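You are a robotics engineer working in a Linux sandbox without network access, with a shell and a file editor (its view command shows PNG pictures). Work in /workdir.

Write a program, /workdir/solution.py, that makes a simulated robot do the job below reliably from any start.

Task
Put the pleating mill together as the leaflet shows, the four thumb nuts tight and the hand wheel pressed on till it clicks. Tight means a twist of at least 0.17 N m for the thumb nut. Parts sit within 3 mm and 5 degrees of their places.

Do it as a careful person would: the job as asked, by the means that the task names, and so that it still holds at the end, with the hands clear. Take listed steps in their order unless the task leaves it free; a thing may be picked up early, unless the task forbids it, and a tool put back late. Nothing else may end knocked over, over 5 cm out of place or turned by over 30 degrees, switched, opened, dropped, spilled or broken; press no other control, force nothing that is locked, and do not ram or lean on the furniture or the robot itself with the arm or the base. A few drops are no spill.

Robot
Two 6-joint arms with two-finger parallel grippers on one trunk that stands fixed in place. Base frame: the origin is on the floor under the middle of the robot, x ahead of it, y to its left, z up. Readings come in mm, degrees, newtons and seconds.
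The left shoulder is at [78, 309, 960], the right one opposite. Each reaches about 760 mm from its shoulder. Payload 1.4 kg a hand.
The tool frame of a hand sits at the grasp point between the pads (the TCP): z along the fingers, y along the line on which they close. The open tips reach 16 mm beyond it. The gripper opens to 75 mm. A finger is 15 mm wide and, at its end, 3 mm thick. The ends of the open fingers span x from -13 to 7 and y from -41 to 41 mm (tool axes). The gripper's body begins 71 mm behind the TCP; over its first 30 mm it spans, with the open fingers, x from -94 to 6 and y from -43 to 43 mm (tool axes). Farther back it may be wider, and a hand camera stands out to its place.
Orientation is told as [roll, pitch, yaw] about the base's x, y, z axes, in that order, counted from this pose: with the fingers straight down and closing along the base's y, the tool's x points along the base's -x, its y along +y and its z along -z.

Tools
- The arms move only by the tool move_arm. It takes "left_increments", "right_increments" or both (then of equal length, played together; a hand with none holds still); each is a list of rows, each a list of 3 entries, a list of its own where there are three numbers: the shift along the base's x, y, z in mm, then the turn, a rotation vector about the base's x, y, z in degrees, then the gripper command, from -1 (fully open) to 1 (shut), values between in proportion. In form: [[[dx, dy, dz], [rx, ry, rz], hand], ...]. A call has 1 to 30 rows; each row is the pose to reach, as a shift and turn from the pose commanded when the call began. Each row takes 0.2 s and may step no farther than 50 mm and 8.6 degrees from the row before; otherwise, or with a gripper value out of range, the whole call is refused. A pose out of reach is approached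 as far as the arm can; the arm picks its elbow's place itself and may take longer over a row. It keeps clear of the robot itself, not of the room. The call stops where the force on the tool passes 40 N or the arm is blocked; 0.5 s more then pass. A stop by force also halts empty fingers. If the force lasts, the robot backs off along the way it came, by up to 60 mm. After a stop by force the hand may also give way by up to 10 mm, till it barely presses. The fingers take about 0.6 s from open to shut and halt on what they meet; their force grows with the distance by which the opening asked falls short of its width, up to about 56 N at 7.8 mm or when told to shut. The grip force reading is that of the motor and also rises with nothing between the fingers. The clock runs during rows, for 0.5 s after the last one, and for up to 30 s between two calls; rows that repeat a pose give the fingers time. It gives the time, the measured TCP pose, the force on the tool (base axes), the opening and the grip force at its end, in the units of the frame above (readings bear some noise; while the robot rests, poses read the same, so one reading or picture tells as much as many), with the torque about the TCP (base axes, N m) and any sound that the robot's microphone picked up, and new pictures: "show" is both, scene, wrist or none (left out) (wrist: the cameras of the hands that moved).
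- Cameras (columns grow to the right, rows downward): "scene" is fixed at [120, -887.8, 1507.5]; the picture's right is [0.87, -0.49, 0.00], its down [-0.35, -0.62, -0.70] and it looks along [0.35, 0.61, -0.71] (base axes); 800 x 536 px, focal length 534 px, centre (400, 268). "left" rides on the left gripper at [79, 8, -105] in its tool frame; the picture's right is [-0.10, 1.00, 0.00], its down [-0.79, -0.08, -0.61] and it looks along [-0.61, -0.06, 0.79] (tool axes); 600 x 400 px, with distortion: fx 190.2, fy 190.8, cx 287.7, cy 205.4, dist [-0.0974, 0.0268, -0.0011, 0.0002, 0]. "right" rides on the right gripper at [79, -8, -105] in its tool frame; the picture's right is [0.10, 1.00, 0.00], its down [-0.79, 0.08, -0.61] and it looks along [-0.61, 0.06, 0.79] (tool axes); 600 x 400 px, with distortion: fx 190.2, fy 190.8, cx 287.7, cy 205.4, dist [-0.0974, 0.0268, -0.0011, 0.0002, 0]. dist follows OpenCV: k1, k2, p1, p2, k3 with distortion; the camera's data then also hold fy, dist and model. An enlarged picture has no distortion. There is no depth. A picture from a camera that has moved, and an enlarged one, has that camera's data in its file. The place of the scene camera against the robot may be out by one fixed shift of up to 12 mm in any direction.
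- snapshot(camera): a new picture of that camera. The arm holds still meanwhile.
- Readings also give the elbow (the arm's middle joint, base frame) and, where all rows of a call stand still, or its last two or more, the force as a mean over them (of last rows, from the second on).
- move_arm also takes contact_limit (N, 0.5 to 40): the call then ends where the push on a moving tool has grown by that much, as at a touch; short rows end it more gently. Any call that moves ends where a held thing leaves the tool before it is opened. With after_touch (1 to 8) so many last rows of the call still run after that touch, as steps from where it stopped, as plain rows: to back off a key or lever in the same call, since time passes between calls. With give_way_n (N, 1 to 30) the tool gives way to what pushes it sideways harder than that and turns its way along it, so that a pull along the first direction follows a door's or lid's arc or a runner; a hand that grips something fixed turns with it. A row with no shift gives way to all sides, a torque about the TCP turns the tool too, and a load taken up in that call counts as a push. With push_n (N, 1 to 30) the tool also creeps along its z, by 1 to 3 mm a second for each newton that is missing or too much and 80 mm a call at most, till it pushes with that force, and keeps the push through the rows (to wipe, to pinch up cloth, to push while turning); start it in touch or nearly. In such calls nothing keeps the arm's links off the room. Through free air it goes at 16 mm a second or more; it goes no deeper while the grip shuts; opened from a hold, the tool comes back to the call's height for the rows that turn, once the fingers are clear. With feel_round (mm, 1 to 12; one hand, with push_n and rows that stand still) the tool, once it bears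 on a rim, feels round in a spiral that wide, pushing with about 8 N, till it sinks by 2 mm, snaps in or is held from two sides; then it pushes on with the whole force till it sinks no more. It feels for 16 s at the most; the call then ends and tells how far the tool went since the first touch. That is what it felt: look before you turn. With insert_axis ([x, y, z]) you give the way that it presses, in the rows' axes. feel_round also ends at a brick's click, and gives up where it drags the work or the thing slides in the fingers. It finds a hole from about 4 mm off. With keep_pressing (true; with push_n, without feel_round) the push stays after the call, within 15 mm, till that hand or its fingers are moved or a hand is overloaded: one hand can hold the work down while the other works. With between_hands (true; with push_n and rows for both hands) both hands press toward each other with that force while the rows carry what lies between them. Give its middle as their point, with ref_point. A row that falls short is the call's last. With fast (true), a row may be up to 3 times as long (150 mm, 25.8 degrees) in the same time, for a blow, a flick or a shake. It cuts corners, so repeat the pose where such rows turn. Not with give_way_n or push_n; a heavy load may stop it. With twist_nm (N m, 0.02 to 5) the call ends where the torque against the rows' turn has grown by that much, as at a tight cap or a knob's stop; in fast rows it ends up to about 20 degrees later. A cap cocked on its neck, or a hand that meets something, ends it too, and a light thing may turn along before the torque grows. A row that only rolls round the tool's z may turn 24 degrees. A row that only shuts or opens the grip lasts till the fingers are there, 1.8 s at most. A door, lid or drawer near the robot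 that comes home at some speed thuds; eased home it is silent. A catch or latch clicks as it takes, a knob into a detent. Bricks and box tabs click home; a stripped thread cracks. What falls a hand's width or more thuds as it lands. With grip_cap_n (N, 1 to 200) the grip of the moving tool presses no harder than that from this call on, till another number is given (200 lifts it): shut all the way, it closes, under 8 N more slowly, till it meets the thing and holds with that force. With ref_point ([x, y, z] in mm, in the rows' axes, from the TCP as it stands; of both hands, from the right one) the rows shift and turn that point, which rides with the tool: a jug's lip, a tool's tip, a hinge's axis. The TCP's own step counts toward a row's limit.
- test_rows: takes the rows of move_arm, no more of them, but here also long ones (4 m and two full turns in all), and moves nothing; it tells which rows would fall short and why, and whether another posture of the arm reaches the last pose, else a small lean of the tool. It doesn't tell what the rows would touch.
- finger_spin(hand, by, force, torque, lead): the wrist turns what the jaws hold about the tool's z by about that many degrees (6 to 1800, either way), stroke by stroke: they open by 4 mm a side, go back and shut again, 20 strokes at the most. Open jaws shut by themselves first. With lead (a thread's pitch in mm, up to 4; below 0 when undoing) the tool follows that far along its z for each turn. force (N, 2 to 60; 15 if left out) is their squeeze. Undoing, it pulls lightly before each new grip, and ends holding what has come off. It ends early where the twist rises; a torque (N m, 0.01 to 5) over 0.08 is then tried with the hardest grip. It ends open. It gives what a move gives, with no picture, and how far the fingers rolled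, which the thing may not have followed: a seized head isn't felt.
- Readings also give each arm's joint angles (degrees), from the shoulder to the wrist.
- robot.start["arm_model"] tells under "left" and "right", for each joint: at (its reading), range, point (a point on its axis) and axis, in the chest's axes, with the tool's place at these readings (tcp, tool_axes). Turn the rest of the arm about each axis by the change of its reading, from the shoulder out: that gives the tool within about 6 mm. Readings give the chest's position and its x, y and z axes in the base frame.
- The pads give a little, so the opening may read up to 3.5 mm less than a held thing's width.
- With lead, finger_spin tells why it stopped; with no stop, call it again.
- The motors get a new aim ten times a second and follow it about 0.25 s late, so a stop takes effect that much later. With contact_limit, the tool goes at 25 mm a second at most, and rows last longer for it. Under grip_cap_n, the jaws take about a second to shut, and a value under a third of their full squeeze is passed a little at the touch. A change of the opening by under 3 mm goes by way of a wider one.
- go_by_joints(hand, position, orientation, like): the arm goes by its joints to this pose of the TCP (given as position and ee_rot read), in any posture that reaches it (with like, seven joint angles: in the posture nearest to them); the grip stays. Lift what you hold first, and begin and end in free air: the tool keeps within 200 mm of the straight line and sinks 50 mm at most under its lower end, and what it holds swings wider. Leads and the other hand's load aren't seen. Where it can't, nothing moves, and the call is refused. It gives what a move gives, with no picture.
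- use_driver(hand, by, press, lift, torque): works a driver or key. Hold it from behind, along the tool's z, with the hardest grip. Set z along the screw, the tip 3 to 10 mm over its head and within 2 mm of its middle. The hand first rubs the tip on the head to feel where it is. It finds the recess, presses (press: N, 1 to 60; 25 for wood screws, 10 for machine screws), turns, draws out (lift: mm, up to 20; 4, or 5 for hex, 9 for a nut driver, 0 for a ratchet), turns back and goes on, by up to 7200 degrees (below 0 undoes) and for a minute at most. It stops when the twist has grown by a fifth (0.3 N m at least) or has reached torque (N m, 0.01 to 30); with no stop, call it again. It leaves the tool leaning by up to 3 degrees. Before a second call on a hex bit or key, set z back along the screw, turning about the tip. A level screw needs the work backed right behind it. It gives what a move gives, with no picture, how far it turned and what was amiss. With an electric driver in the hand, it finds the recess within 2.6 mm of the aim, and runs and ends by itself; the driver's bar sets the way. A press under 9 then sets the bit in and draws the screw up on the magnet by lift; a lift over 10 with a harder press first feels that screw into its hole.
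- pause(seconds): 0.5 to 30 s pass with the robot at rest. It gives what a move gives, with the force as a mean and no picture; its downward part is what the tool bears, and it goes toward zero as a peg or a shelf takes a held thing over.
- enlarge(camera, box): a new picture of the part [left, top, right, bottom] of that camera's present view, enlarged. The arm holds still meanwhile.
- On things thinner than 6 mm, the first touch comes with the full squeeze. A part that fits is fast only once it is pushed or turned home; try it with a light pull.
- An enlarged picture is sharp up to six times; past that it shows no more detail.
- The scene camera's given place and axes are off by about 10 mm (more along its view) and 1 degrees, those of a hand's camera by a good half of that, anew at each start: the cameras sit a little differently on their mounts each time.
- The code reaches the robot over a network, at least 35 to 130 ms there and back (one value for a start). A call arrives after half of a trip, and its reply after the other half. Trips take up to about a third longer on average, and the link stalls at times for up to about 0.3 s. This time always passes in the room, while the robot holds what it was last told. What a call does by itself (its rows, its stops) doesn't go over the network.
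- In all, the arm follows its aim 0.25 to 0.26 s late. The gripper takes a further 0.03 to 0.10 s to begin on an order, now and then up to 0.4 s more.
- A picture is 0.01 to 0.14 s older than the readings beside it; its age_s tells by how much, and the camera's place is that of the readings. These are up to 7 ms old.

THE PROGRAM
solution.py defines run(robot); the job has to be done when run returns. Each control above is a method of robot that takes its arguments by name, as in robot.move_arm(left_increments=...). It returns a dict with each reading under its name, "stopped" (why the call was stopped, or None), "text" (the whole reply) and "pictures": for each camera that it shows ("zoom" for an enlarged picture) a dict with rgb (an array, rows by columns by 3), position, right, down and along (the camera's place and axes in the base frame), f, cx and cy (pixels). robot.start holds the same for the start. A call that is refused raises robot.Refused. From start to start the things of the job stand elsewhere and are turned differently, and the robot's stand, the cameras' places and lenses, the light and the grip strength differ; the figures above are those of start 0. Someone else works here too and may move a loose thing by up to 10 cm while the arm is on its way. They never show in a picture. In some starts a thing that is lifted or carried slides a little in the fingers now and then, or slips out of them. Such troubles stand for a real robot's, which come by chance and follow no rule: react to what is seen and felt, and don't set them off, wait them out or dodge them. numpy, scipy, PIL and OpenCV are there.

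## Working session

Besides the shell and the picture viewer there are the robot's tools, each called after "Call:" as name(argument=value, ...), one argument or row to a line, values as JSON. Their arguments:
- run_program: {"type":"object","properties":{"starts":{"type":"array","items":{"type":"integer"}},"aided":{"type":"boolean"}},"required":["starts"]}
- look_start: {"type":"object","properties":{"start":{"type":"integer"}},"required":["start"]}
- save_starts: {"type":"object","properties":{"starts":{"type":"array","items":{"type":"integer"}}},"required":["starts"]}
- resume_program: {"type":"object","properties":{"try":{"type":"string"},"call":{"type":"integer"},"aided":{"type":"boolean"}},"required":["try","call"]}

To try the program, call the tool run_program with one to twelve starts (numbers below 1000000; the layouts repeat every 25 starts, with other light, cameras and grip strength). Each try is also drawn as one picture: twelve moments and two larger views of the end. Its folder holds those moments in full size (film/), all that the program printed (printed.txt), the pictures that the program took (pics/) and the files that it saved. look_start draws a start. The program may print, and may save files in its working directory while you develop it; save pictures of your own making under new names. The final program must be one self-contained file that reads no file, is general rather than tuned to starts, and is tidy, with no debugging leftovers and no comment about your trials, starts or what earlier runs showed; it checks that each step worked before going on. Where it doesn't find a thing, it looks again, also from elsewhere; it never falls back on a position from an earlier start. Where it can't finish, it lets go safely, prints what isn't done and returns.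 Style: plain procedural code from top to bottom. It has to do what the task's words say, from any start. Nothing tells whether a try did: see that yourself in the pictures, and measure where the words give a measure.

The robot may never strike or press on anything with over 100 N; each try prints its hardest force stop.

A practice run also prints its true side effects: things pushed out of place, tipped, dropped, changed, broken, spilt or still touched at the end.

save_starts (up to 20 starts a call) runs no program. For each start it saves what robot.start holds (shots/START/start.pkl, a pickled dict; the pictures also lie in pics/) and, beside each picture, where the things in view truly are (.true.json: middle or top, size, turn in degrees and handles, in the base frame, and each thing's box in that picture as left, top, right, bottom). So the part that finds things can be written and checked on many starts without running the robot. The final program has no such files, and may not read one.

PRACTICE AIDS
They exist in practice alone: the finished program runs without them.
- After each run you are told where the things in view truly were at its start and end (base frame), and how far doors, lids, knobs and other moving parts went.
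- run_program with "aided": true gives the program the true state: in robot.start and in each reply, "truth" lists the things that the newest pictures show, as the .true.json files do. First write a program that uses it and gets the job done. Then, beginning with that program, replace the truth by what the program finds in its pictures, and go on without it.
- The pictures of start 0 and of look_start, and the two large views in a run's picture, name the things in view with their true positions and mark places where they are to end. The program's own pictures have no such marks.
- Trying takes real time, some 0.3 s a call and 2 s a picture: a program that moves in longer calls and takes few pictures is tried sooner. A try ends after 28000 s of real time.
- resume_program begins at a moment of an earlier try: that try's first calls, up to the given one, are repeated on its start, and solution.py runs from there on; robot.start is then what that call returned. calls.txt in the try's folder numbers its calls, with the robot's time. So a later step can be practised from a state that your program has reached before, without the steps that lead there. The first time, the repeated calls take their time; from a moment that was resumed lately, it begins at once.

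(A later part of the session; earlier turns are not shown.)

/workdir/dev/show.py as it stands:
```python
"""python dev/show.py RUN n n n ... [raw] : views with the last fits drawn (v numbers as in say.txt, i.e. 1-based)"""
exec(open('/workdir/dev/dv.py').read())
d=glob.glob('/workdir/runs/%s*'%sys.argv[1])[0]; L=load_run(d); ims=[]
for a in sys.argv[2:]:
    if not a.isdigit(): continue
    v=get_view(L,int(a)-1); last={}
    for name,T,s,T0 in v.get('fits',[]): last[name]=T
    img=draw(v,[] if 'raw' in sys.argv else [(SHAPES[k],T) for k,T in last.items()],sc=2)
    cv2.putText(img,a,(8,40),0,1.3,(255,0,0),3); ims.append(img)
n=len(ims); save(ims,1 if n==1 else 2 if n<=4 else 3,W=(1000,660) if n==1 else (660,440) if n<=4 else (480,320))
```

Call:
run_program(
  starts=[50,61,75,86,100,111,125,136],
)

```text
start 50: the program ran to its end; ended at 218 s after 131 calls; force stops 0; side effects: none; picture: runs/033_start50/film.png
truly, at the start (base frame, mm): steel roller middle [501.0, -353.0, 743.0], turned -16.0 degrees; brass roller middle [557.0, -366.0, 745.0], turned -21.0 degrees; slotted cheek middle [637.0, -11.0, 749.0], turned -7.0 degrees; pressure bar middle [405.0, 146.0, 726.0], turned -106.0 degrees; side guide middle [538.0, 26.0, 728.0], turned 81.0 degrees; slotted cheek middle [667.0, -287.0, 749.0], turned -125.0 degrees; pressure bar middle [534.0, 195.0, 726.0], turned 101.0 degrees; side guide middle [496.0, -46.0, 728.0], turned 127.0 degrees; feed block middle [630.0, 142.0, 738.0], turned 72.0 degrees; catch tray middle [523.0, -493.0, 731.0], turned 77.0 degrees; top plate middle [452.0, -626.0, 732.0], turned -73.0 degrees; die spring middle [386.0, 17.0, 730.0], turned -152.0 degrees; die spring middle [403.0, 99.0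, 730.0], turned -146.0 degrees; die spring middle [427.0, -217.0, 730.0], turned 162.0 degrees; die spring middle [453.0, 198.0, 730.0], turned 54.0 degrees; hand wheel middle [445.0, -323.0, 747.0], turned 91.0 degrees
truly, at the end (base frame, mm): steel roller middle [501.0, -353.0, 743.0], turned -16.0 degrees; brass roller middle [557.0, -366.0, 745.0], turned -21.0 degrees; slotted cheek middle [637.0, -11.0, 749.0], turned -7.0 degrees; pressure bar middle [405.0, 146.0, 726.0], turned -106.0 degrees; side guide middle [538.0, 26.0, 728.0], turned 81.0 degrees; slotted cheek middle [667.0, -287.0, 749.0], turned -125.0 degrees; pressure bar middle [534.0, 195.0, 726.0], turned 101.0 degrees; side guide middle [496.0, -46.0, 728.0], turned 127.0 degrees; feed block middle [630.0, 142.0, 738.0], turned 72.0 degrees; catch tray middle [602.0, -181.0, 743.0], turned -91.0 degrees; top plate middle [452.0, -626.0, 732.0], turned -73.0 degrees; die spring middle [386.0, 17.0, 730.0], turned -152.0 degrees; die spring middle [403.0, 99.0, 730.0], turned -146.0 degrees; die spring middle [427.0, -217.0, 730.0], turned 162.0 degrees; die spring middle [453.0, 198.0, 730.0], turned 54.0 degrees; hand wheel middle [445.0, -323.0, 747.0], turned 91.0 degrees
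Not done: cheek, cheek, steel roller, brass roller, feed block, side guide, side guide, tray, pressure bar, pressure bar, spring, spring, spring, spring, top plate, thumb nut, thumb nut, thumb nut, thumb nut, hand wheel
wall 366 cpu 57 views 58

start 61: the program ran to its end; ended at 227 s after 127 calls; force stops 0; side effects: none; picture: runs/033_start61/film.png
truly, at the start (base frame, mm): steel roller middle [542.0, -357.0, 743.0], turned 7.0 degrees; brass roller middle [599.0, -347.0, 745.0], turned 2.0 degrees; slotted cheek middle [560.0, 31.0, 749.0], turned -16.0 degrees; pressure bar middle [631.0, 53.0, 726.0], turned -10.0 degrees; side guide middle [618.0, 213.0, 728.0], turned -138.0 degrees; slotted cheek middle [710.0, 178.0, 749.0], turned 22.0 degrees; pressure bar middle [439.0, 147.0, 726.0], turned 62.0 degrees; side guide middle [422.0, 50.0, 728.0], turned 109.0 degrees; feed block middle [486.0, 269.0, 738.0], turned 30.0 degrees; catch tray middle [523.0, -244.0, 731.0], turned 96.0 degrees; top plate middle [541.0, -576.0, 732.0], turned -10.0 degrees; die spring middle [392.0, 88.0, 730.0], turned -100.0 degrees; die spring middle [514.0, 132.0, 730.0], turned -119.0 degrees; die spring middle [584.0, 134.0, 730.0], turned -165.0 degrees; die spring middle [437.0, -145.0, 730.0], turned -46.0 degrees; hand wheel middle [479.0, -351.0, 747.0], turned 113.0 degrees
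truly, at the end (base frame, mm): steel roller middle [542.0, -357.0, 743.0], turned 7.0 degrees; brass roller middle [599.0, -347.0, 745.0], turned 2.0 degrees; slotted cheek middle [560.0, 31.0, 749.0], turned -16.0 degrees; pressure bar middle [631.0, 53.0, 726.0], turned -10.0 degrees; side guide middle [618.0, 213.0, 728.0], turned -138.0 degrees; slotted cheek middle [710.0, 178.0, 749.0], turned 22.0 degrees; pressure bar middle [439.0, 147.0, 726.0], turned 62.0 degrees; side guide middle [422.0, 50.0, 728.0], turned 109.0 degrees; feed block middle [486.0, 269.0, 738.0], turned 30.0 degrees; catch tray middle [602.0, -129.0, 743.0], turned -90.0 degrees; top plate middle [541.0, -576.0, 732.0], turned -10.0 degrees; die spring middle [392.0, 88.0, 730.0], turned -100.0 degrees; die spring middle [514.0, 132.0, 730.0], turned -119.0 degrees; die spring middle [584.0, 134.0, 730.0], turned -165.0 degrees; die spring middle [437.0, -145.0, 730.0], turned -46.0 degrees; hand wheel middle [479.0, -351.0, 747.0], turned 113.0 degrees
Not done: cheek, cheek, steel roller, brass roller, feed block, side guide, side guide, tray, pressure bar, pressure bar, spring, spring, spring, spring, top plate, thumb nut, thumb nut, thumb nut, thumb nut, hand wheel
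wall 358 cpu 55 views 55

start 75: the program ran to its end; ended at 216 s after 130 calls; force stops 0; side effects: none; picture: runs/033_start75/film.png
truly, at the start (base frame, mm): steel roller middle [501.0, -353.0, 743.0], turned -16.0 degrees; brass roller middle [557.0, -366.0, 745.0], turned -21.0 degrees; slotted cheek middle [637.0, -11.0, 749.0], turned -7.0 degrees; pressure bar middle [405.0, 146.0, 726.0], turned -106.0 degrees; side guide middle [538.0, 26.0, 728.0], turned 81.0 degrees; slotted cheek middle [667.0, -287.0, 749.0], turned -125.0 degrees; pressure bar middle [534.0, 195.0, 726.0], turned 101.0 degrees; side guide middle [496.0, -46.0, 728.0], turned 127.0 degrees; feed block middle [630.0, 142.0, 738.0], turned 72.0 degrees; catch tray middle [523.0, -493.0, 731.0], turned 77.0 degrees; top plate middle [452.0, -626.0, 732.0], turned -73.0 degrees; die spring middle [386.0, 17.0, 730.0], turned -152.0 degrees; die spring middle [403.0, 99.0, 730.0], turned -146.0 degrees; die spring middle [427.0, -217.0, 730.0], turned 162.0 degrees; die spring middle [453.0, 198.0, 730.0], turned 54.0 degrees; hand wheel middle [445.0, -323.0, 747.0], turned 91.0 degrees
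truly, at the end (base frame, mm): steel roller middle [501.0, -353.0, 743.0], turned -16.0 degrees; brass roller middle [557.0, -366.0, 745.0], turned -21.0 degrees; slotted cheek middle [637.0, -11.0, 749.0], turned -7.0 degrees; pressure bar middle [405.0, 146.0, 726.0], turned -106.0 degrees; side guide middle [538.0, 26.0, 728.0], turned 81.0 degrees; slotted cheek middle [667.0, -287.0, 749.0], turned -125.0 degrees; pressure bar middle [534.0, 195.0, 726.0], turned 101.0 degrees; side guide middle [496.0, -46.0, 728.0], turned 127.0 degrees; feed block middle [630.0, 142.0, 738.0], turned 72.0 degrees; catch tray middle [603.0, -180.0, 743.0], turned -91.0 degrees; top plate middle [452.0, -626.0, 732.0], turned -73.0 degrees; die spring middle [386.0, 17.0, 730.0], turned -152.0 degrees; die spring middle [403.0, 99.0, 730.0], turned -146.0 degrees; die spring middle [427.0, -217.0, 730.0], turned 162.0 degrees; die spring middle [453.0, 198.0, 730.0], turned 54.0 degrees; hand wheel middle [445.0, -323.0, 747.0], turned 91.0 degrees
Not done: cheek, cheek, steel roller, brass roller, feed block, side guide, side guide, tray, pressure bar, pressure bar, spring, spring, spring, spring, top plate, thumb nut, thumb nut, thumb nut, thumb nut, hand wheel
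wall 398 cpu 57 views 61

start 86: the program ran to its end; ended at 220 s after 132 calls; force stops 0; side effects: none; picture: runs/033_start86/film.png
truly, at the start (base frame, mm): steel roller middle [542.0, -357.0, 743.0], turned 7.0 degrees; brass roller middle [599.0, -347.0, 745.0], turned 2.0 degrees; slotted cheek middle [560.0, 31.0, 749.0], turned -16.0 degrees; pressure bar middle [631.0, 53.0, 726.0], turned -10.0 degrees; side guide middle [618.0, 213.0, 728.0], turned -138.0 degrees; slotted cheek middle [710.0, 178.0, 749.0], turned 22.0 degrees; pressure bar middle [439.0, 147.0, 726.0], turned 62.0 degrees; side guide middle [422.0, 50.0, 728.0], turned 109.0 degrees; feed block middle [486.0, 269.0, 738.0], turned 30.0 degrees; catch tray middle [523.0, -244.0, 731.0], turned 96.0 degrees; top plate middle [541.0, -576.0, 732.0], turned -10.0 degrees; die spring middle [392.0, 88.0, 730.0], turned -100.0 degrees; die spring middle [514.0, 132.0, 730.0], turned -119.0 degrees; die spring middle [584.0, 134.0, 730.0], turned -165.0 degrees; die spring middle [437.0, -145.0, 730.0], turned -46.0 degrees; hand wheel middle [479.0, -351.0, 747.0], turned 113.0 degrees
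truly, at the end (base frame, mm): steel roller middle [542.0, -357.0, 743.0], turned 7.0 degrees; brass roller middle [599.0, -347.0, 745.0], turned 2.0 degrees; slotted cheek middle [560.0, 31.0, 749.0], turned -16.0 degrees; pressure bar middle [631.0, 53.0, 726.0], turned -10.0 degrees; side guide middle [618.0, 213.0, 728.0], turned -138.0 degrees; slotted cheek middle [710.0, 178.0, 749.0], turned 22.0 degrees; pressure bar middle [439.0, 147.0, 726.0], turned 62.0 degrees; side guide middle [422.0, 50.0, 728.0], turned 109.0 degrees; feed block middle [486.0, 269.0, 738.0], turned 30.0 degrees; catch tray middle [602.0, -130.0, 743.0], turned -91.0 degrees; top plate middle [541.0, -576.0, 732.0], turned -10.0 degrees; die spring middle [392.0, 88.0, 730.0], turned -100.0 degrees; die spring middle [514.0, 132.0, 730.0], turned -119.0 degrees; die spring middle [584.0, 134.0, 730.0], turned -165.0 degrees; die spring middle [437.0, -145.0, 730.0], turned -46.0 degrees; hand wheel middle [479.0, -351.0, 747.0], turned 113.0 degrees
Not done: cheek, cheek, steel roller, brass roller, feed block, side guide, side guide, tray, pressure bar, pressure bar, spring, spring, spring, spring, top plate, thumb nut, thumb nut, thumb nut, thumb nut, hand wheel
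wall 398 cpu 56 views 59

start 100: the program ran to its end; ended at 266 s after 168 calls; force stops 0; side effects: none; picture: runs/033_start100/film.png
truly, at the start (base frame, mm): steel roller middle [501.0, -353.0, 743.0], turned -16.0 degrees; brass roller middle [557.0, -366.0, 745.0], turned -21.0 degrees; slotted cheek middle [637.0, -11.0, 749.0], turned -7.0 degrees; pressure bar middle [405.0, 146.0, 726.0], turned -106.0 degrees; side guide middle [538.0, 26.0, 728.0], turned 81.0 degrees; slotted cheek middle [667.0, -287.0, 749.0], turned -125.0 degrees; pressure bar middle [534.0, 195.0, 726.0], turned 101.0 degrees; side guide middle [496.0, -46.0, 728.0], turned 127.0 degrees; feed block middle [630.0, 142.0, 738.0], turned 72.0 degrees; catch tray middle [523.0, -493.0, 731.0], turned 77.0 degrees; top plate middle [452.0, -626.0, 732.0], turned -73.0 degrees; die spring middle [386.0, 17.0, 730.0], turned -152.0 degrees; die spring middle [403.0, 99.0, 730.0], turned -146.0 degrees; die spring middle [427.0, -217.0, 730.0], turned 162.0 degrees; die spring middle [453.0, 198.0, 730.0], turned 54.0 degrees; hand wheel middle [445.0, -323.0, 747.0], turned 91.0 degrees
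truly, at the end (base frame, mm): steel roller middle [501.0, -353.0, 743.0], turned -16.0 degrees; brass roller middle [557.0, -366.0, 745.0], turned -21.0 degrees; slotted cheek middle [637.0, -11.0, 749.0], turned -7.0 degrees; pressure bar middle [405.0, 146.0, 726.0], turned -106.0 degrees; side guide middle [538.0, 26.0, 728.0], turned 81.0 degrees; slotted cheek middle [667.0, -287.0, 749.0], turned -125.0 degrees; pressure bar middle [534.0, 195.0, 726.0], turned 101.0 degrees; side guide middle [496.0, -46.0, 728.0], turned 127.0 degrees; feed block middle [630.0, 142.0, 738.0], turned 72.0 degrees; catch tray middle [602.0, -180.0, 743.0], turned -90.0 degrees; top plate middle [452.0, -626.0, 732.0], turned -73.0 degrees; die spring middle [386.0, 17.0, 730.0], turned -152.0 degrees; die spring middle [403.0, 99.0, 730.0], turned -146.0 degrees; die spring middle [427.0, -217.0, 730.0], turned 162.0 degrees; die spring middle [453.0, 198.0, 730.0], turned 54.0 degrees; hand wheel middle [445.0, -323.0, 747.0], turned 91.0 degrees
Not done: cheek, cheek, steel roller, brass roller, feed block, side guide, side guide, tray, pressure bar, pressure bar, spring, spring, spring, spring, top plate, thumb nut, thumb nut, thumb nut, thumb nut, hand wheel
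wall 460 cpu 69 views 71

start 111: the program ran to its end; ended at 252 s after 149 calls; force stops 0; side effects: none; picture: runs/033_start111/film.png
truly, at the start (base frame, mm): steel roller middle [542.0, -357.0, 743.0], turned 7.0 degrees; brass roller middle [599.0, -347.0, 745.0], turned 2.0 degrees; slotted cheek middle [560.0, 31.0, 749.0], turned -16.0 degrees; pressure bar middle [631.0, 53.0, 726.0], turned -10.0 degrees; side guide middle [618.0, 213.0, 728.0], turned -138.0 degrees; slotted cheek middle [710.0, 178.0, 749.0], turned 22.0 degrees; pressure bar middle [439.0, 147.0, 726.0], turned 62.0 degrees; side guide middle [422.0, 50.0, 728.0], turned 109.0 degrees; feed block middle [486.0, 269.0, 738.0], turned 30.0 degrees; catch tray middle [523.0, -244.0, 731.0], turned 96.0 degrees; top plate middle [541.0, -576.0, 732.0], turned -10.0 degrees; die spring middle [392.0, 88.0, 730.0], turned -100.0 degrees; die spring middle [514.0, 132.0, 730.0], turned -119.0 degrees; die spring middle [584.0, 134.0, 730.0], turned -165.0 degrees; die spring middle [437.0, -145.0, 730.0], turned -46.0 degrees; hand wheel middle [479.0, -351.0, 747.0], turned 113.0 degrees
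truly, at the end (base frame, mm): steel roller middle [542.0, -357.0, 743.0], turned 7.0 degrees; brass roller middle [599.0, -347.0, 745.0], turned 2.0 degrees; slotted cheek middle [560.0, 31.0, 749.0], turned -16.0 degrees; pressure bar middle [631.0, 53.0, 726.0], turned -10.0 degrees; side guide middle [618.0, 213.0, 728.0], turned -138.0 degrees; slotted cheek middle [710.0, 178.0, 749.0], turned 22.0 degrees; pressure bar middle [439.0, 147.0, 726.0], turned 62.0 degrees; side guide middle [422.0, 50.0, 728.0], turned 109.0 degrees; feed block middle [486.0, 269.0, 738.0], turned 30.0 degrees; catch tray middle [602.0, -130.0, 743.0], turned -90.0 degrees; top plate middle [541.0, -576.0, 732.0], turned -10.0 degrees; die spring middle [392.0, 88.0, 730.0], turned -100.0 degrees; die spring middle [514.0, 132.0, 730.0], turned -119.0 degrees; die spring middle [584.0, 134.0, 730.0], turned -165.0 degrees; die spring middle [437.0, -145.0, 730.0], turned -46.0 degrees; hand wheel middle [479.0, -351.0, 747.0], turned 113.0 degrees
Not done: cheek, cheek, steel roller, brass roller, feed block, side guide, side guide, tray, pressure bar, pressure bar, spring, spring, spring, spring, top plate, thumb nut, thumb nut, thumb nut, thumb nut, hand wheel
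wall 425 cpu 61 views 63

start 125: the program ran to its end; ended at 311 s after 198 calls; force stops 0; side effects: none; picture: runs/033_start125/film.png
truly, at the start (base frame, mm): steel roller middle [501.0, -353.0, 743.0], turned -16.0 degrees; brass roller middle [557.0, -366.0, 745.0], turned -21.0 degrees; slotted cheek middle [637.0, -11.0, 749.0], turned -7.0 degrees; pressure bar middle [405.0, 146.0, 726.0], turned -106.0 degrees; side guide middle [538.0, 26.0, 728.0], turned 81.0 degrees; slotted cheek middle [667.0, -287.0, 749.0], turned -125.0 degrees; pressure bar middle [534.0, 195.0, 726.0], turned 101.0 degrees; side guide middle [496.0, -46.0, 728.0], turned 127.0 degrees; feed block middle [630.0, 142.0, 738.0], turned 72.0 degrees; catch tray middle [523.0, -493.0, 731.0], turned 77.0 degrees; top plate middle [452.0, -626.0, 732.0], turned -73.0 degrees; die spring middle [386.0, 17.0, 730.0], turned -152.0 degrees; die spring middle [403.0, 99.0, 730.0], turned -146.0 degrees; die spring middle [427.0, -217.0, 730.0], turned 162.0 degrees; die spring middle [453.0, 198.0, 730.0], turned 54.0 degrees; hand wheel middle [445.0, -323.0, 747.0], turned 91.0 degrees
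truly, at the end (base frame, mm): steel roller middle [501.0, -353.0, 743.0], turned -16.0 degrees; brass roller middle [557.0, -366.0, 745.0], turned -21.0 degrees; slotted cheek middle [637.0, -11.0, 749.0], turned -7.0 degrees; pressure bar middle [405.0, 146.0, 726.0], turned -106.0 degrees; side guide middle [538.0, 26.0, 728.0], turned 81.0 degrees; slotted cheek middle [667.0, -287.0, 749.0], turned -125.0 degrees; pressure bar middle [534.0, 195.0, 726.0], turned 101.0 degrees; side guide middle [496.0, -46.0, 728.0], turned 127.0 degrees; feed block middle [630.0, 142.0, 738.0], turned 72.0 degrees; catch tray middle [602.0, -180.0, 743.0], turned -90.0 degrees; top plate middle [452.0, -626.0, 732.0], turned -73.0 degrees; die spring middle [386.0, 17.0, 730.0], turned -152.0 degrees; die spring middle [403.0, 99.0, 730.0], turned -146.0 degrees; die spring middle [427.0, -217.0, 730.0], turned 162.0 degrees; die spring middle [453.0, 198.0, 730.0], turned 54.0 degrees; hand wheel middle [445.0, -323.0, 747.0], turned 91.0 degrees
Not done: cheek, cheek, steel roller, brass roller, feed block, side guide, side guide, tray, pressure bar, pressure bar, spring, spring, spring, spring, top plate, thumb nut, thumb nut, thumb nut, thumb nut, hand wheel
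wall 480 cpu 78 views 82

start 136: the program ran to its end; ended at 515 s after 225 calls; force stops 0; side effects: none; picture: runs/033_start136/film.png
truly, at the start (base frame, mm): steel roller middle [542.0, -357.0, 743.0], turned 7.0 degrees; brass roller middle [599.0, -347.0, 745.0], turned 2.0 degrees; slotted cheek middle [560.0, 31.0, 749.0], turned -16.0 degrees; pressure bar middle [631.0, 53.0, 726.0], turned -10.0 degrees; side guide middle [618.0, 213.0, 728.0], turned -138.0 degrees; slotted cheek middle [710.0, 178.0, 749.0], turned 22.0 degrees; pressure bar middle [439.0, 147.0, 726.0], turned 62.0 degrees; side guide middle [422.0, 50.0, 728.0], turned 109.0 degrees; feed block middle [486.0, 269.0, 738.0], turned 30.0 degrees; catch tray middle [523.0, -244.0, 731.0], turned 96.0 degrees; top plate middle [541.0, -576.0, 732.0], turned -10.0 degrees; die spring middle [392.0, 88.0, 730.0], turned -100.0 degrees; die spring middle [514.0, 132.0, 730.0], turned -119.0 degrees; die spring middle [584.0, 134.0, 730.0], turned -165.0 degrees; die spring middle [437.0, -145.0, 730.0], turned -46.0 degrees; hand wheel middle [479.0, -351.0, 747.0], turned 113.0 degrees
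truly, at the end (base frame, mm): steel roller middle [542.0, -357.0, 743.0], turned 7.0 degrees; brass roller middle [599.0, -347.0, 745.0], turned 2.0 degrees; slotted cheek middle [560.0, 31.0, 749.0], turned -16.0 degrees; pressure bar middle [631.0, 53.0, 726.0], turned -10.0 degrees; side guide middle [618.0, 213.0, 728.0], turned -138.0 degrees; slotted cheek middle [710.0, 178.0, 749.0], turned 22.0 degrees; pressure bar middle [439.0, 147.0, 726.0], turned 62.0 degrees; side guide middle [422.0, 50.0, 728.0], turned 109.0 degrees; feed block middle [486.0, 269.0, 738.0], turned 30.0 degrees; catch tray middle [602.0, -131.0, 743.0], turned -90.0 degrees; top plate middle [541.0, -576.0, 732.0], turned -10.0 degrees; die spring middle [392.0, 88.0, 730.0], turned -100.0 degrees; die spring middle [514.0, 132.0, 730.0], turned -119.0 degrees; die spring middle [584.0, 134.0, 730.0], turned -165.0 degrees; die spring middle [437.0, -145.0, 730.0], turned -46.0 degrees; hand wheel middle [479.0, -351.0, 747.0], turned 113.0 degrees
Not found: cheek
Not done: cheek, cheek, steel roller, brass roller, feed block, side guide, side guide, tray, pressure bar, pressure bar, spring, spring, spring, spring, top plate, thumb nut, thumb nut, thumb nut, thumb nut, hand wheel
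wall 825 cpu 260 views 106
```

```bash
cd /workdir; for s in 50 61 75 86 100 111 125 136; do echo == $s; grep -v ' down \| mill \| held ' runs/033_start$s/say.txt | sed -n '/MARK tray/,$p' | grep 'lay\|peek\|SITS\|PUSH\|pushed\|forget\|STOP\|ASIDE' | cut -c1-130 ; done; grep 'cheek' runs/033_start136/say.txt | cut -c1-140 | head -40
```

```text
== 50
 184 c106 v50 lay 1.50 [1.79 0.06 0.03] [1.7, 0.0, 0.1]
 186 c108 v51 peek [13.21 -2.32 -4.63]
 188 c111 v52 peek [24.01 -1.83 -2.47]
 193 c116 v54 SITS tray [ 0.67 -0.81  1.08 -1.15  4.51  4.71] 0.37 151
 193 c116 v54 PUSH tray right [-4.97  0.91  0.  ] [ 640.75 -194.75  762.22] 28.00 5.03 5.16
 202 c121 v56 SITS tray [-0.4   0.53 -0.28  0.15  0.55  0.09] 0.56 172
 208 c124 v56 pushed [3.01 0.14 1.63]
 213 c129 v58 SITS tray [ 0.05  0.04  0.07  0.17  0.32 -0.19] 0.48 178
== 61
 186 c102 v47 lay 1.50 [ 0.64 -2.22  1.94] [4.4, 1.6, 2.4]
 188 c104 v48 peek [26.23 -3.25  2.98]
 190 c107 v49 peek [27.84 -3.6   2.91]
 195 c112 v51 SITS tray [-0.46 -4.5   2.68 -6.08  0.14  0.13] 0.63 171
 195 c112 v51 PUSH tray right [-5.64  6.4   0.  ] [ 626.23 -177.65  760.48] 40.00 18.81 4.54
 209 c117 v53 SITS tray [ 0.01 -4.63  2.2  -5.84  0.17  0.08] 0.67 141
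 216 c120 v53 pushed [ 0.5  -3.28 -3.45]
 220 c125 v55 SITS tray [-0.23  0.88 -0.16 -0.5   0.28 -0.02] 0.59 173
== 75
 173 c99 v49 lay 1.50 [ 1.89 -1.44  2.85] [-4.5, -0.1, 1.7]
 176 c102 v51 lay 2.50 [ 1.83 -1.06  3.04] [-1.7, -0.7, 1.8]
 180 c105 v53 lay 3.20 [ 0.75 -1.06  3.2 ] [2.6, 0.0, 1.6]
 181 c107 v54 peek [28.02 -1.49  4.22]
 184 c110 v55 peek [33.21 -1.42  4.36]
 188 c115 v57 SITS tray [ 5.05 -4.61  5.21 -0.18 -0.3  -4.1 ] 0.62 180
 188 c115 v57 PUSH tray right [-9.61  5.    0.  ] [ 643.84 -210.44  766.34] 28.00 9.97 7.66
 199 c120 v59 SITS tray [ 5.69 -3.97  4.75  0.63 -0.4  -4.07] 0.61 162
 206 c123 v59 pushed [ 2.92 -1.17 -0.54]
 210 c128 v61 SITS tray [ 0.81  0.9  -0.23  0.3  -0.1  -1.27] 0.60 168
== 86
 177 c101 v47 lay 1.50 [ 3.73  1.2  -0.22] [3.9, 1.3, 0.3]
 180 c104 v49 lay 2.50 [ 2.27  1.42 -0.22] [5.8, 0.1, 0.9]
 183 c107 v51 lay 3.20 [ 1.7   1.66 -0.04] [5.7, 1.1, 0.9]
 185 c109 v52 peek [29.64  1.9   0.78]
 187 c112 v53 peek [34.18 -0.71  3.2 ]
 192 c117 v55 SITS tray [ 6.93  0.82  2.47  0.   -6.56 -1.04] 0.65 182
 192 c117 v55 PUSH tray right [-10.96  -0.74   0.  ] [ 645.96 -132.84  763.44] 32.00 11.64 3.37
 202 c122 v57 SITS tray [ 7.16  1.33  2.47  0.45 -6.1  -0.89] 0.60 171
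 210 c125 v57 pushed [3.19 0.81 1.11]
 214 c130 v59 SITS tray [ 0.    0.93  0.18  0.13  0.51 -0.71] 0.59 174
== 100
 163 c94 v47 STOPPED out of reach
 171 c100 v50 lay 1.50 [-0.88  0.47  7.08] [2.7, 0.9, 0.1]
 172 c102 v51 peek [22.72 -0.07  9.86]
 176 c107 v53 peek [32.54  0.32 15.79]
 181 c112 v55 SITS tray [ 4.8   0.45  3.07 -0.07 -7.54  0.42] 0.57 199
 181 c112 v55 PUSH tray right [-8.82 -0.37  0.  ] [ 648.15 -184.34  764.04] 32.00 10.95 3.54
 191 c117 v57 SITS tray [ 4.32  0.76  2.73 -0.07 -5.28  0.51] 0.53 162
 198 c120 v57 pushed [ 0.64  0.49 -0.81]
 202 c125 v59 SITS tray [-0.46 -0.55  1.86 -0.37  7.48 -0.01] 0.39 160
 202 c125 v59 PUSH tray right [-4.67  0.69  0.  ] [ 638.37 -192.64  763.  ] 28.00 6.62 4.56
 210 c130 v61 SITS tray [0.89 0.47 0.04 0.21 0.34 0.38] 0.55 164
 218 c134 v61 pushed [ 4.68 -0.28  2.45]
 223 c139 v63 SITS tray [-0.99 -0.42  1.73 -3.6   6.41 -1.1 ] 0.33 164
 223 c139 v63 PUSH tray right [-5.04  0.57  0.  ] [ 638.3  -190.83  762.87] 28.00 6.43 4.61
 229 c144 v65 SITS tray [ 0.17  0.8  -0.33  0.4  -0.02  0.2 ] 0.48 165
 238 c148 v65 pushed [ 5.56 -0.03  1.34]
 242 c153 v67 SITS tray [-1.44 -0.99  2.46 -4.6   6.26 -0.41] 0.32 161
 242 c153 v67 PUSH tray right [-5.12  2.6   0.  ] [ 641.31 -207.25  763.59] 28.00 12.07 7.19
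 248 c158 v69 SITS tray [-0.05  0.42 -0.07  0.14  0.19  0.25] 0.51 165
 255 c161 v69 pushed [ 1.92 -0.43 -0.83]
 259 c166 v71 SITS tray [-0.19  0.32  0.02 -0.02  0.36  0.16] 0.54 164
== 111
 176 c101 v47 lay 1.50 [ 0.59 -1.46  3.04] [1.9, -0.3, 2.0]
 180 c104 v49 lay 2.50 [ 0.47 -1.28  2.99] [5.1, 1.8, 1.6]
 183 c107 v51 lay 3.20 [ 0.37 -0.96  3.15] [2.8, 0.1, 2.9]
 184 c109 v52 peek [26.21 -1.69  4.58]
 187 c112 v53 peek [32.62 -1.8   4.93]
 191 c117 v55 SITS tray [ 2.9  -2.71  4.31  0.41  2.3  -1.5 ] 0.42 179
 191 c117 v55 PUSH tray right [-6.2   5.01  0.  ] [ 638.43 -174.6   763.17] 44.00 27.12 4.95
 207 c123 v57 SITS tray [ 3.97 -3.02  5.17  4.24  5.91 -0.28] 0.47 190
 215 c127 v57 pushed [ 0.96 -2.72  0.24]
 220 c132 v59 SITS tray [ 0.85 -0.14  3.07 -1.05 -4.82 -2.17] 0.67 191
 220 c132 v59 PUSH tray right [-4.83  0.55  0.  ] [ 638.72 -139.17  764.04] 32.00 22.16 5.84
 231 c137 v61 SITS tray [ 1.5   0.41  1.53 -0.28 -5.77 -2.06] 0.67 153
 242 c142 v61 pushed [3.15 0.42 0.34]
 246 c147 v63 SITS tray [-0.34  0.91 -0.14 -0.07  0.28  0.  ] 0.61 149
== 125
 194 c113 v54 lay 1.50 [ 1.49 -1.22  3.47] [-5.7, 0.0, 1.1]
 199 c118 v57 lay 2.50 [ 0.86 -0.84  1.11] [2.0, 1.0, 2.4]
 201 c120 v58 peek [28.24  1.29  1.76]
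 205 c125 v60 peek [27.26 -0.45  0.81]
 210 c130 v62 SITS tray [ 1.27 -1.83  3.35 -5.41 -0.08  0.32] 0.57 179
 210 c130 v62 PUSH tray right [-5.87  2.09  0.  ] [ 642.34 -200.28  764.48] 28.00 10.26 3.63
 220 c135 v64 SITS tray [-1.45 -2.31  3.71 -4.93  0.32  0.91] 0.56 168
 226 c138 v64 pushed [ 2.81 -0.46  0.14]
 231 c143 v66 SITS tray [-0.31 -1.08  2.84 -5.04  0.48 -0.04] 0.58 166
 231 c143 v66 PUSH tray right [-4.93  1.37  0.  ] [ 643.34 -197.27  763.8 ] 32.00 24.99 6.02
 237 c148 v68 SITS tray [-0.17 -1.06  2.77 -4.93  0.16 -0.07] 0.57 168
 243 c151 v68 pushed [ 2.73 -1.84  0.26]
 247 c156 v70 SITS tray [-0.34 -1.09  2.82 -5.04  0.41  0.06] 0.57 168
 247 c156 v70 PUSH tray right [-4.95  1.39  0.  ] [ 643.06 -197.4   763.78] 32.00 25.29 6.02
 254 c161 v72 SITS tray [-0.29 -1.03  2.79 -4.98  0.26  0.07] 0.57 167
 261 c164 v72 pushed [ 2.66 -0.34  0.1 ]
 266 c169 v74 SITS tray [-0.35 -1.04  2.87 -5.04  0.43  0.03] 0.58 166
 266 c169 v74 PUSH tray right [-4.92  1.32  0.  ] [ 643.64 -196.89  763.83] 32.00 24.62 6.03
 274 c174 v76 SITS tray [-0.36 -1.03  2.77 -4.95  0.39  0.03] 0.59 167
 283 c178 v76 pushed [ 1.73 -0.05  0.73]
 287 c183 v78 SITS tray [-0.32 -1.01  2.89 -5.04  0.37  0.01] 0.58 168
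 287 c183 v78 PUSH tray right [-4.5   2.32  0.  ] [ 641.12 -206.78  764.02] 28.00 12.70 3.05
 294 c188 v80 SITS tray [-0.31 -0.82  2.68 -4.97  0.4   0.18] 0.59 169
 300 c191 v80 pushed [ 1.45 -0.92 -1.05]
 305 c196 v82 SITS tray [-0.26  0.74 -0.04  0.09  0.46  0.34] 0.55 163
== 136
 481 c200 v98 lay 1.50 [1.68 0.4  0.05] [0.2, 0.2, 1.1]
 482 c202 v99 peek [28.74 -0.07  1.05]
 485 c205 v100 peek [29.29 -2.23  2.61]
 489 c210 v102 SITS tray [ 5.05  0.35  2.15 -0.02 -5.95  2.3 ] 0.55 180
 489 c210 v102 PUSH tray right [-9.06 -0.31  0.  ] [ 647.67 -133.96  763.12] 32.00 10.23 3.71
 498 c215 v104 SITS tray [ 5.36  0.89  2.34  0.36 -5.82  2.48] 0.59 169
 504 c218 v104 pushed [ 0.24 -0.17 -0.87]
 508 c223 v106 SITS tray [-0.16 -0.1  -0.22  0.24  0.4   0.63] 0.54 170
  90 c50 v22 candidate cheek [559.06  30.77 719.49] 0.52
  90 c51 v23 confirm cheek [559.59  30.73 719.08] (0, 0, 1) 73.95 0.43 [0.48 1.   0.91]
 130 c79 v40 candidate cheek [782.79 118.04 720.1 ] 0.18
 130 c80 v41 confirm cheek [789.25 116.64 720.11] (0, 0, 1) 156.57 0.15 [0.19 1.   0.8 ]
 171 c103 v48 candidate cheek [789.61 118.9  720.21] 0.18
 171 c104 v49 confirm cheek [796.16 119.19 720.31] (0, 0, 1) 5.95 0.15 [0.2  1.   0.74]
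 180 c108 v50 candidate cheek [ 636.89 -181.22  765.98] 0.26
 180 c109 v51 confirm cheek [ 612.18 -171.77  731.01] (0, 0, 1) 171.47 0.13 [0.1  0.59 1.  ]
 205 c112 v52 candidate cheek [ 620.88 -115.98  720.03] 0.41
 205 c113 v53 confirm cheek [ 614.98 -123.41  719.93] (0, 0, 1) 51.71 0.21 [0.24 0.7  1.  ]
 205 c113 v53 candidate cheek [ 600.09 -199.89  728.99] 0.30
 205 c114 v54 confirm cheek [ 612.69 -155.27  754.97] (1, 0, 0) -128.39 0.19 [0.14 0.65 1.  ]
 220 c117 v55 candidate cheek [ 501.2  -203.27  755.09] 0.33
 220 c118 v56 confirm cheek [ 534.19 -161.72  755.22] (1, 0, 0) -128.53 0.25 [0.23 0.81 0.05]
 220 c118 v56 candidate cheek [ 579.01 -105.48  730.94] 0.24
 220 c119 v57 confirm cheek [ 567.63 -119.66  730.75] (0, 0, 1) 51.58 0.13 [0.11 0.92 1.  ]
 220 c119 v57 candidate cheek [ 472.08 -285.74  725.98] 0.21
 220 c120 v58 confirm cheek [ 479.52 -285.5   725.99] (0, 0, 1) 1.59 0.13 [0.16 1.   0.99]
 220 c120 v58 candidate cheek [ 577.3  -228.56  719.96] 0.18
 220 c121 v59 confirm cheek [ 599.82 -206.94  729.03] (0, 1, 0) 179.83 0.21 [0.11 0.9  1.  ]
 247 c124 v60 candidate cheek [ 549.59 -226.87  728.9 ] 0.31
 247 c125 v61 confirm cheek [ 507.64 -218.99  777.9 ] (0, 0, -1) -42.07 0.18 [0.18 0.81 1.  ]
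 247 c125 v61 candidate cheek [ 464.07 -156.52  728.97] 0.30
 247 c126 v62 confirm cheek [ 468.41 -158.54  728.85] (0, 1, 0) 91.43 0.19 [0.16 0.61 1.  ]
 247 c126 v62 candidate cheek [ 470.08 -142.83  755.05] 0.27
 247 c127 v63 confirm cheek [ 528.84 -160.61  755.09] (1, 0, 0) 170.81 0.22 [0.18 0.65 1.  ]
 247 c127 v63 candidate cheek [ 612.77 -172.09  731.1 ] 0.25
 247 c128 v64 confirm cheek [ 618.17 -123.34  740.14] (0, 1, 0) -168.10 0.14 [0.06 0.96 1.  ]
 247 c128 v64 candidate cheek [620.67 162.43 728.96] 0.23
 247 c129 v65 confirm cheek [619.22 160.12 728.93] (0, 1, 0) -130.57 0.13 [0.06 0.94 0.96]
 247 c129 v65 candidate cheek [593.67 -71.42 719.99] 0.20
 247 c130 v66 confirm cheek [611.09 -78.01 777.99] (0, 0, -1) -176.65 0.28 [0.28 0.62 1.  ]
 293 c134 v67 candidate cheek [ 619.36 -120.34  739.99] 0.27
 293 c135 v68 confirm cheek [ 604.53 -115.36  739.89] (0, 1, 0) -39.77 0.12 [0.08 0.76 1.  ]
 309 c138 v69 candidate cheek [782.43 117.7  720.02] 0.19
 309 c139 v70 confirm cheek [792.98 116.22 719.97] (0, 0, 1) 93.62 0.16 [0.24 1.   0.77]
 330 c145 v72 candidate cheek [376.27 339.36 729.01] 0.33
 330 c146 v73 confirm cheek [376.23 339.36 729.03] (0, 1, 0) 179.71 0.25 [0.07 1.   0.92]
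 330 c146 v73 candidate cheek [524.79 329.41 778.  ] 0.23
 330 c147 v74 confirm cheek [524.52 329.51 778.02] (0, 0, -1) -18.41 0.15 [0.22 1.   0.63]
```

```bash
cd /workdir; cat dev/t_lay.py; grep PLAN runs/033_start*/say.txt | cut -c1-220; python dev/show.py 033_start111 47 52 53 54 raw
```

```text
exec(open('/workdir/dev/dv.py').read())
def say(*a): pass
d=glob.glob('/workdir/runs/%s*'%sys.argv[1])[0]; L=load_run(d)
a,b=int(sys.argv[2]),int(sys.argv[3])
v=L['views'][int(sys.argv[4])-1]
mill=[f for f in v['fits'] if f[0]=='base'][-1][1]; held=v['held']
print('mill',mill[:3,3],'cal',job['mill'][:3,3])
posts=[np.array([x,y]) for x,y in POSTS[:2]]
for n in range(a,b+1):
    name,k,r,text=L['calls'][n-1]
    if name!='move_arm': continue
    q=joints_for('right',read_pose('right',r))[0]; T=true_pose('right',q)
    P=inv(mill)@T@held['grip']
    pts=apply(inv(mill)@T,hand_points('right',r['right_grip_width'])[:,:3])
    gap=[np.min(np.hypot(np.maximum(norm(pts[:,:2]-p)-4,0),np.maximum(pts[:,2]-102,0))) for p in posts]
    print(n,'front edge',apply(P,[-25,0,0]),'turn',turn_of(P),'room %.0f'%room_to_move('right',T),'gap',np.round(gap,1),'F',r['right_force'],'q',q.round(1),'cmd',np.round(k['right_increments'][-1][0],1))
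runs/033_start100/say.txt: 114 c73 v39 PLAN tray right True 17.04 2.60 [23.7   0.53 32.04] [(array([ 497.15, -490.  ,  751.75]), 20, 47), (array([ 619.25, -181.83,  773.17]), 24, 10)] [22.6  7.6]
runs/033_start111/say.txt: 120 c75 v38 PLAN tray right True 16.71 2.60 [23.7   0.53 32.04] [(array([ 499.17, -247.77,  750.95]), 20, 42), (array([ 618.62, -131.35,  773.17]), 24, 11)] [22.6  7.6]
runs/033_start125/say.txt: 125 c78 v41 PLAN tray right True 16.89 2.60 [23.7   0.53 32.04] [(array([ 497.63, -489.75,  751.67]), 20, 47), (array([ 619.23, -181.31,  773.17]), 24, 10)] [22.6  7.6]
runs/033_start136/say.txt: 416 c174 v89 PLAN tray right True 15.00 2.60 [23.7  10.49 28.63] [(array([ 499.53, -255.88,  747.31]), 28, 37), (array([ 618.91, -120.36,  769.85]), 31, 16)] [22.6  7.6]
runs/033_start50/say.txt: 122 c78 v41 PLAN tray right True 17.56 2.60 [23.7  -5.47 32.04] [(array([ 498.1 , -483.88,  751.67]), 20, 48), (array([ 609.33, -187.89,  780.62]), 32, 69)] [22.6 10.6]
runs/033_start61/say.txt: 126 c75 v38 PLAN tray right True 16.46 2.60 [23.7   0.53 32.04] [(array([ 498.14, -246.4 ,  750.44]), 20, 41), (array([ 617.64, -130.88,  773.17]), 24, 11)] [22.6  7.6]
runs/033_start75/say.txt: 114 c74 v40 PLAN tray right True 16.48 2.60 [23.7   5.49 31.62] [(array([ 495.33, -494.98,  751.31]), 24, 49), (array([ 619.02, -176.76,  772.76]), 27, 12)] [22.6  7.6]
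runs/033_start86/say.txt: 120 c75 v38 PLAN tray right True 14.92 2.60 [23.7  10.49 28.63] [(array([ 499.08, -256.91,  747.72]), 28, 37), (array([ 618.84, -121.11,  769.85]), 31, 17)] [22.6  7.6]
```

View /workdir/pics/m.png

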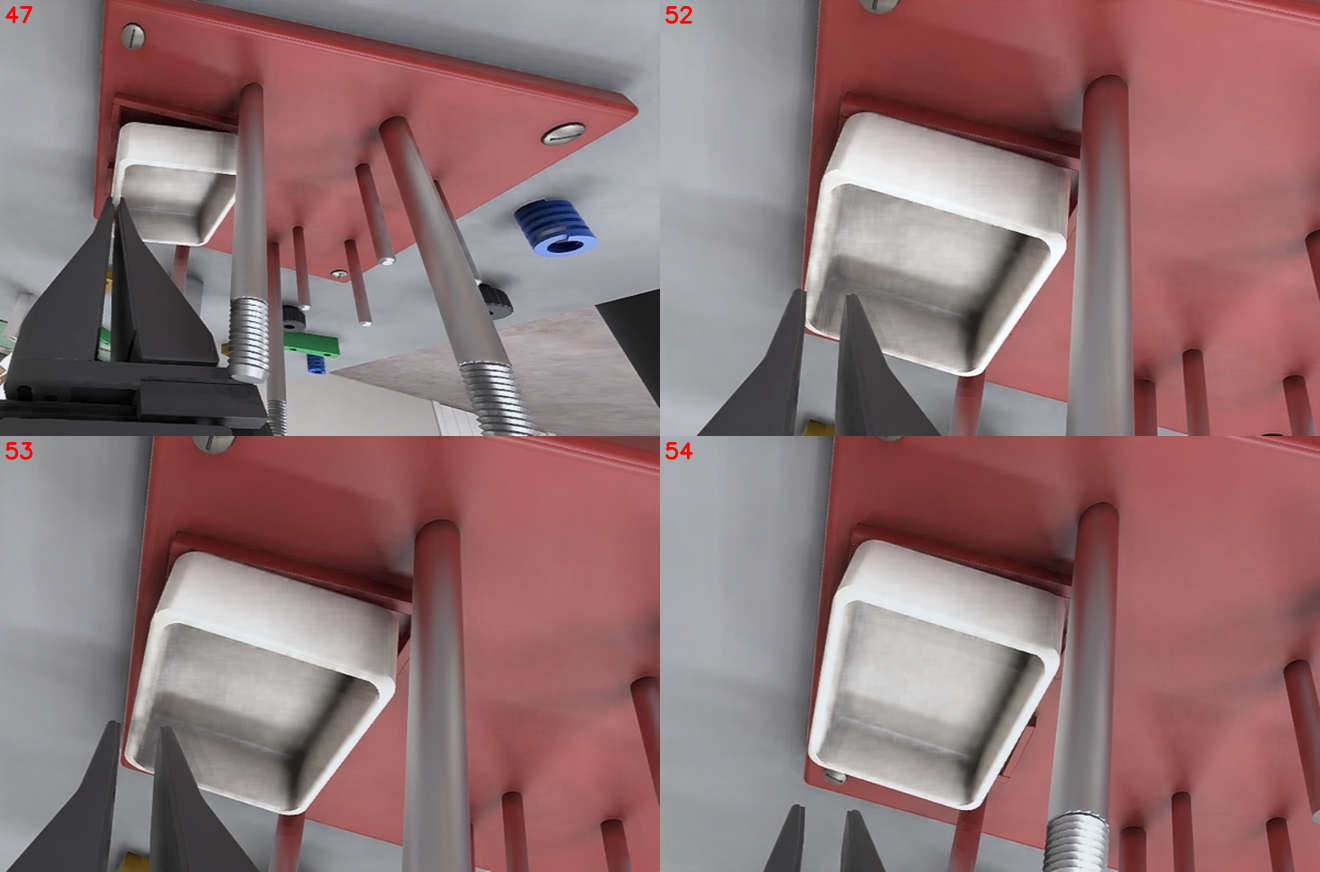

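```bash
cd /workdir; python dev/t_lay.py 033_start111 96 113 47 | cut -c1-200;  python dev/t_lay.py 033_start86 96 113 47 | cut -c1-200; python dev/t_lay.py 033_start50 101 113 50 | cut -c1-200
```

```text
mill [ 560.27 -128.9   730.42] cal [ 555.97 -131.43  731.  ]
96 front edge [26.67 -3.87  8.06] turn [ -0.08 -13.14  -0.07] room -3 gap [12.7  9.4] F [-7.6, -1.8, 0.6] q [ 17.4  63.4  52.5  38.9  75.4 -75.1] cmd [-0.7 -0.7 -0.4]
97 front edge [28.13 -2.45  9.32] turn [ -0.37 -13.19  -0.31] room -5 gap [13.7 11.7] F [-3.5, -0.4, 0.4] q [ 17.6  63.9  51.1  39.6  75.7 -74.7] cmd [0.5 0.7 1. ]
98 front edge [28.48  0.11  3.03] turn [ -0.1  -13.53  -0.18] room -3 gap [ 8.5 11.3] F [-3.6, -1.7, 1.4] q [ 17.8  64.1  52.3  37.9  75.6 -74.6] cmd [ -2.    5.  -12.1]
99 front edge [22.99 -1.46  3.04] turn [  0.19 -12.9   -0.8 ] room 1 gap [7.2 9.4] F [1.9, -0.3, 2.0] q [ 17.6  62.9  54.6  37.1  75.2 -74.1] cmd [-15.6  -5.   -6.4]
102 front edge [22.14 -0.09  2.63] turn [  0.11 -12.82  -0.95] room 1 gap [ 6.  10.9] F [5.1, 1.8, 1.6] q [ 17.8  62.9  54.7  37.   75.4 -73.8] cmd [-11.6   1.8  -9.4]
105 front edge [20.72  0.57  2.25] turn [  0.37 -12.68  -1.09] room 2 gap [ 5.4 10.9] F [2.8, 0.1, 2.9] q [ 17.8  62.6  55.3  36.6  75.1 -73.6] cmd [-8.   0.8 -5.5]
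108 front edge [24.33  0.54  2.8 ] turn [  0.64 -13.39  -1.4 ] room 2 gap [ 4.8 10.8] F [3.4, -1.0, 2.2] q [ 17.6  62.5  55.6  35.7  75.1 -73.4] cmd [0 0 0]
110 front edge [25.68  0.19  3.65] turn [  0.57 -13.69  -1.47] room 2 gap [ 5.8 10.6] F [-2.4, -2.0, 1.5] q [ 17.6  62.4  55.6  35.5  75.3 -73.4] cmd [16.5  1.3 11.7]
111 front edge [30.75  0.44  3.12] turn [  0.54 -14.64  -0.63] room 1 gap [ 6.6 10.4] F [12.3, 2.4, -1.8] q [ 17.6  62.8  55.   35.1  75.4 -74.3] cmd [16.1  1.  12.8]
113 front edge [35.51  0.09  8.31] turn [  0.64 -15.29  -0.77] room -1 gap [12.9 11.5] F [3.4, 1.1, -0.4] q [ 17.5  62.9  53.8  35.6  75.5 -74.4] cmd [ 8.7 -2.6 10.8]
mill [ 558.66 -128.87  730.75] cal [ 555.36 -131.14  731.  ]
96 front edge [28.4  -1.85 10.66] turn [ -0.06 -13.43  -0.31] room 2 gap [14.2  9.4] F [-0.5, 0.2, 0.7] q [ 16.1  62.3  55.9  34.3  67.9 -75.9] cmd [ 3.1 -2.3  1.4]
97 front edge [27.22 -2.53  8.25] turn [  0.03 -13.14  -0.11] room 2 gap [12.4  8.6] F [-5.0, -1.1, 0.7] q [ 16.   62.6  56.   34.4  67.7 -76.2] cmd [-0.8 -0.2 -1.3]
98 front edge [28.63  1.21 -0.62] turn [  0.29 -13.35   0.01] room 2 gap [6.7 5.4] F [-2.7, -1.5, 1.0] q [ 16.3  63.7  56.   32.9  67.6 -76. ] cmd [ -0.5   5.5 -11.4]
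99 front edge [26.13  1.2  -0.22] turn [  0.66 -13.34  -0.64] room 6 gap [5.7 5.5] F [3.9, 1.3, 0.3] q [ 16.2  62.6  58.1  31.5  67.4 -75.3] cmd [-16.9  -5.3  -7.2]
102 front edge [23.62  2.98 -0.92] turn [  0.74 -12.67  -1.29] room 6 gap [4.1 7. ] F [5.8, 0.1, 0.9] q [ 16.4  62.7  58.   31.7  67.3 -74.4] cmd [-11.    1.9  -8.1]
105 front edge [21.64  3.27 -1.35] turn [  0.76 -12.38  -1.78] room 7 gap [3.  6.6] F [5.7, 1.1, 0.9] q [ 16.4  62.4  58.7  31.3  67.3 -73.8] cmd [-8.3  1.2 -5.8]
108 front edge [27.23  3.68 -0.72] turn [  1.13 -13.47  -1.81] room 7 gap [3.2 6.2] F [6.6, 0.7, 2.1] q [ 16.3  62.4  58.6  30.2  67.3 -73.9] cmd [0 0 0]
110 front edge [29.59  2.6   0.49] turn [  0.94 -14.08  -1.09] room 6 gap [4.4 5.9] F [0.2, 0.0, 0.2] q [ 16.2  62.4  58.4  30.4  67.4 -74.8] cmd [16.4  1.1 11.9]
111 front edge [31.79  1.06  1.68] turn [  0.89 -14.84  -0.48] room 7 gap [6.  5.8] F [-9.1, -2.2, 1.0] q [ 16.1  62.1  58.8  29.9  67.5 -75.7] cmd [16.   0.8 12.9]
113 front edge [34.39  1.34  4.69] turn [  1.05 -15.25  -0.73] room 6 gap [9.3 7.9] F [4.1, 1.3, 0.3] q [ 16.1  61.9  58.5  29.9  67.5 -75.5] cmd [10.  -1.7  9.6]
mill [ 555.62 -180.93  731.16] cal [ 556.39 -181.84  731.  ]
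101 front edge [29.13 -0.86  8.61] turn [  0.08 -25.27  -0.42] room 58 gap [4.9 7. ] F [-10.7, -0.2, 1.3] q [ 11.2  55.9  70.7  28.4  75.5 -75.4] cmd [-0.5  0.2 -0.3]
102 front edge [28.08 -1.76  9.54] turn [ -0.06 -25.18  -0.56] room 59 gap [6. 7.] F [-10.1, -1.8, 1.0] q [ 11.2  55.7  71.   28.5  75.7 -75.3] cmd [-0.5 -0.2  0.2]
103 front edge [29.25  1.36  2.36] turn [  0.33 -25.74   0.19] room 60 gap [0.3 7.2] F [5.2, 0.3, 1.9] q [ 11.4  56.3  71.7  26.7  75.3 -75.8] cmd [ -0.2   5.  -10.3]
104 front edge [24.19  0.06  0.03] turn [  0.6  -25.35   0.17] room 64 gap [0.9 6.4] F [1.7, 0.0, 0.1] q [ 11.2  55.7  73.4  25.9  74.9 -75.8] cmd [-19.   -5.3  -8.9]
107 front edge [13.21 -2.3  -4.61] turn [  0.16 -23.22   0.22] room 65 gap [3.9 4.1] F [0.7, 0.5, 0.2] q [ 11.2  55.6  73.9  27.6  74.9 -75.8] cmd [0 0 0]
109 front edge [16.32 -2.7  -3.52] turn [ -0.02 -23.79   0.15] room 65 gap [5.6 3.8] F [2.0, -0.2, 0.7] q [ 11.2  55.7  73.7  27.3  75.2 -75.8] cmd [8.  0.4 5.8]
110 front edge [24.01 -1.82 -2.45] turn [  0.28 -25.46   0.09] room 65 gap [3.9 3.8] F [-8.1, -1.0, 1.0] q [ 11.2  55.7  73.9  25.4  75.2 -75.9] cmd [7.9 0.3 6. ]
112 front edge [24.86 -2.1  -2.37] turn [  0.37 -25.84   0.45] room 66 gap [4.2 3.4] F [0.6, 1.0, -0.5] q [ 11.1  55.6  74.2  24.9  75.1 -76.3] cmd [0.8 0.1 0.6]
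113 front edge [18.9  -1.27 34.05] turn [  0.39 -25.28   0.14] room 64 gap [17.4 16.1] F [9.2, 1.8, -2.1] q [ 11.3  51.2  73.5  30.4  75.1 -75.8] cmd [-6.2  1.5 36.3]
```

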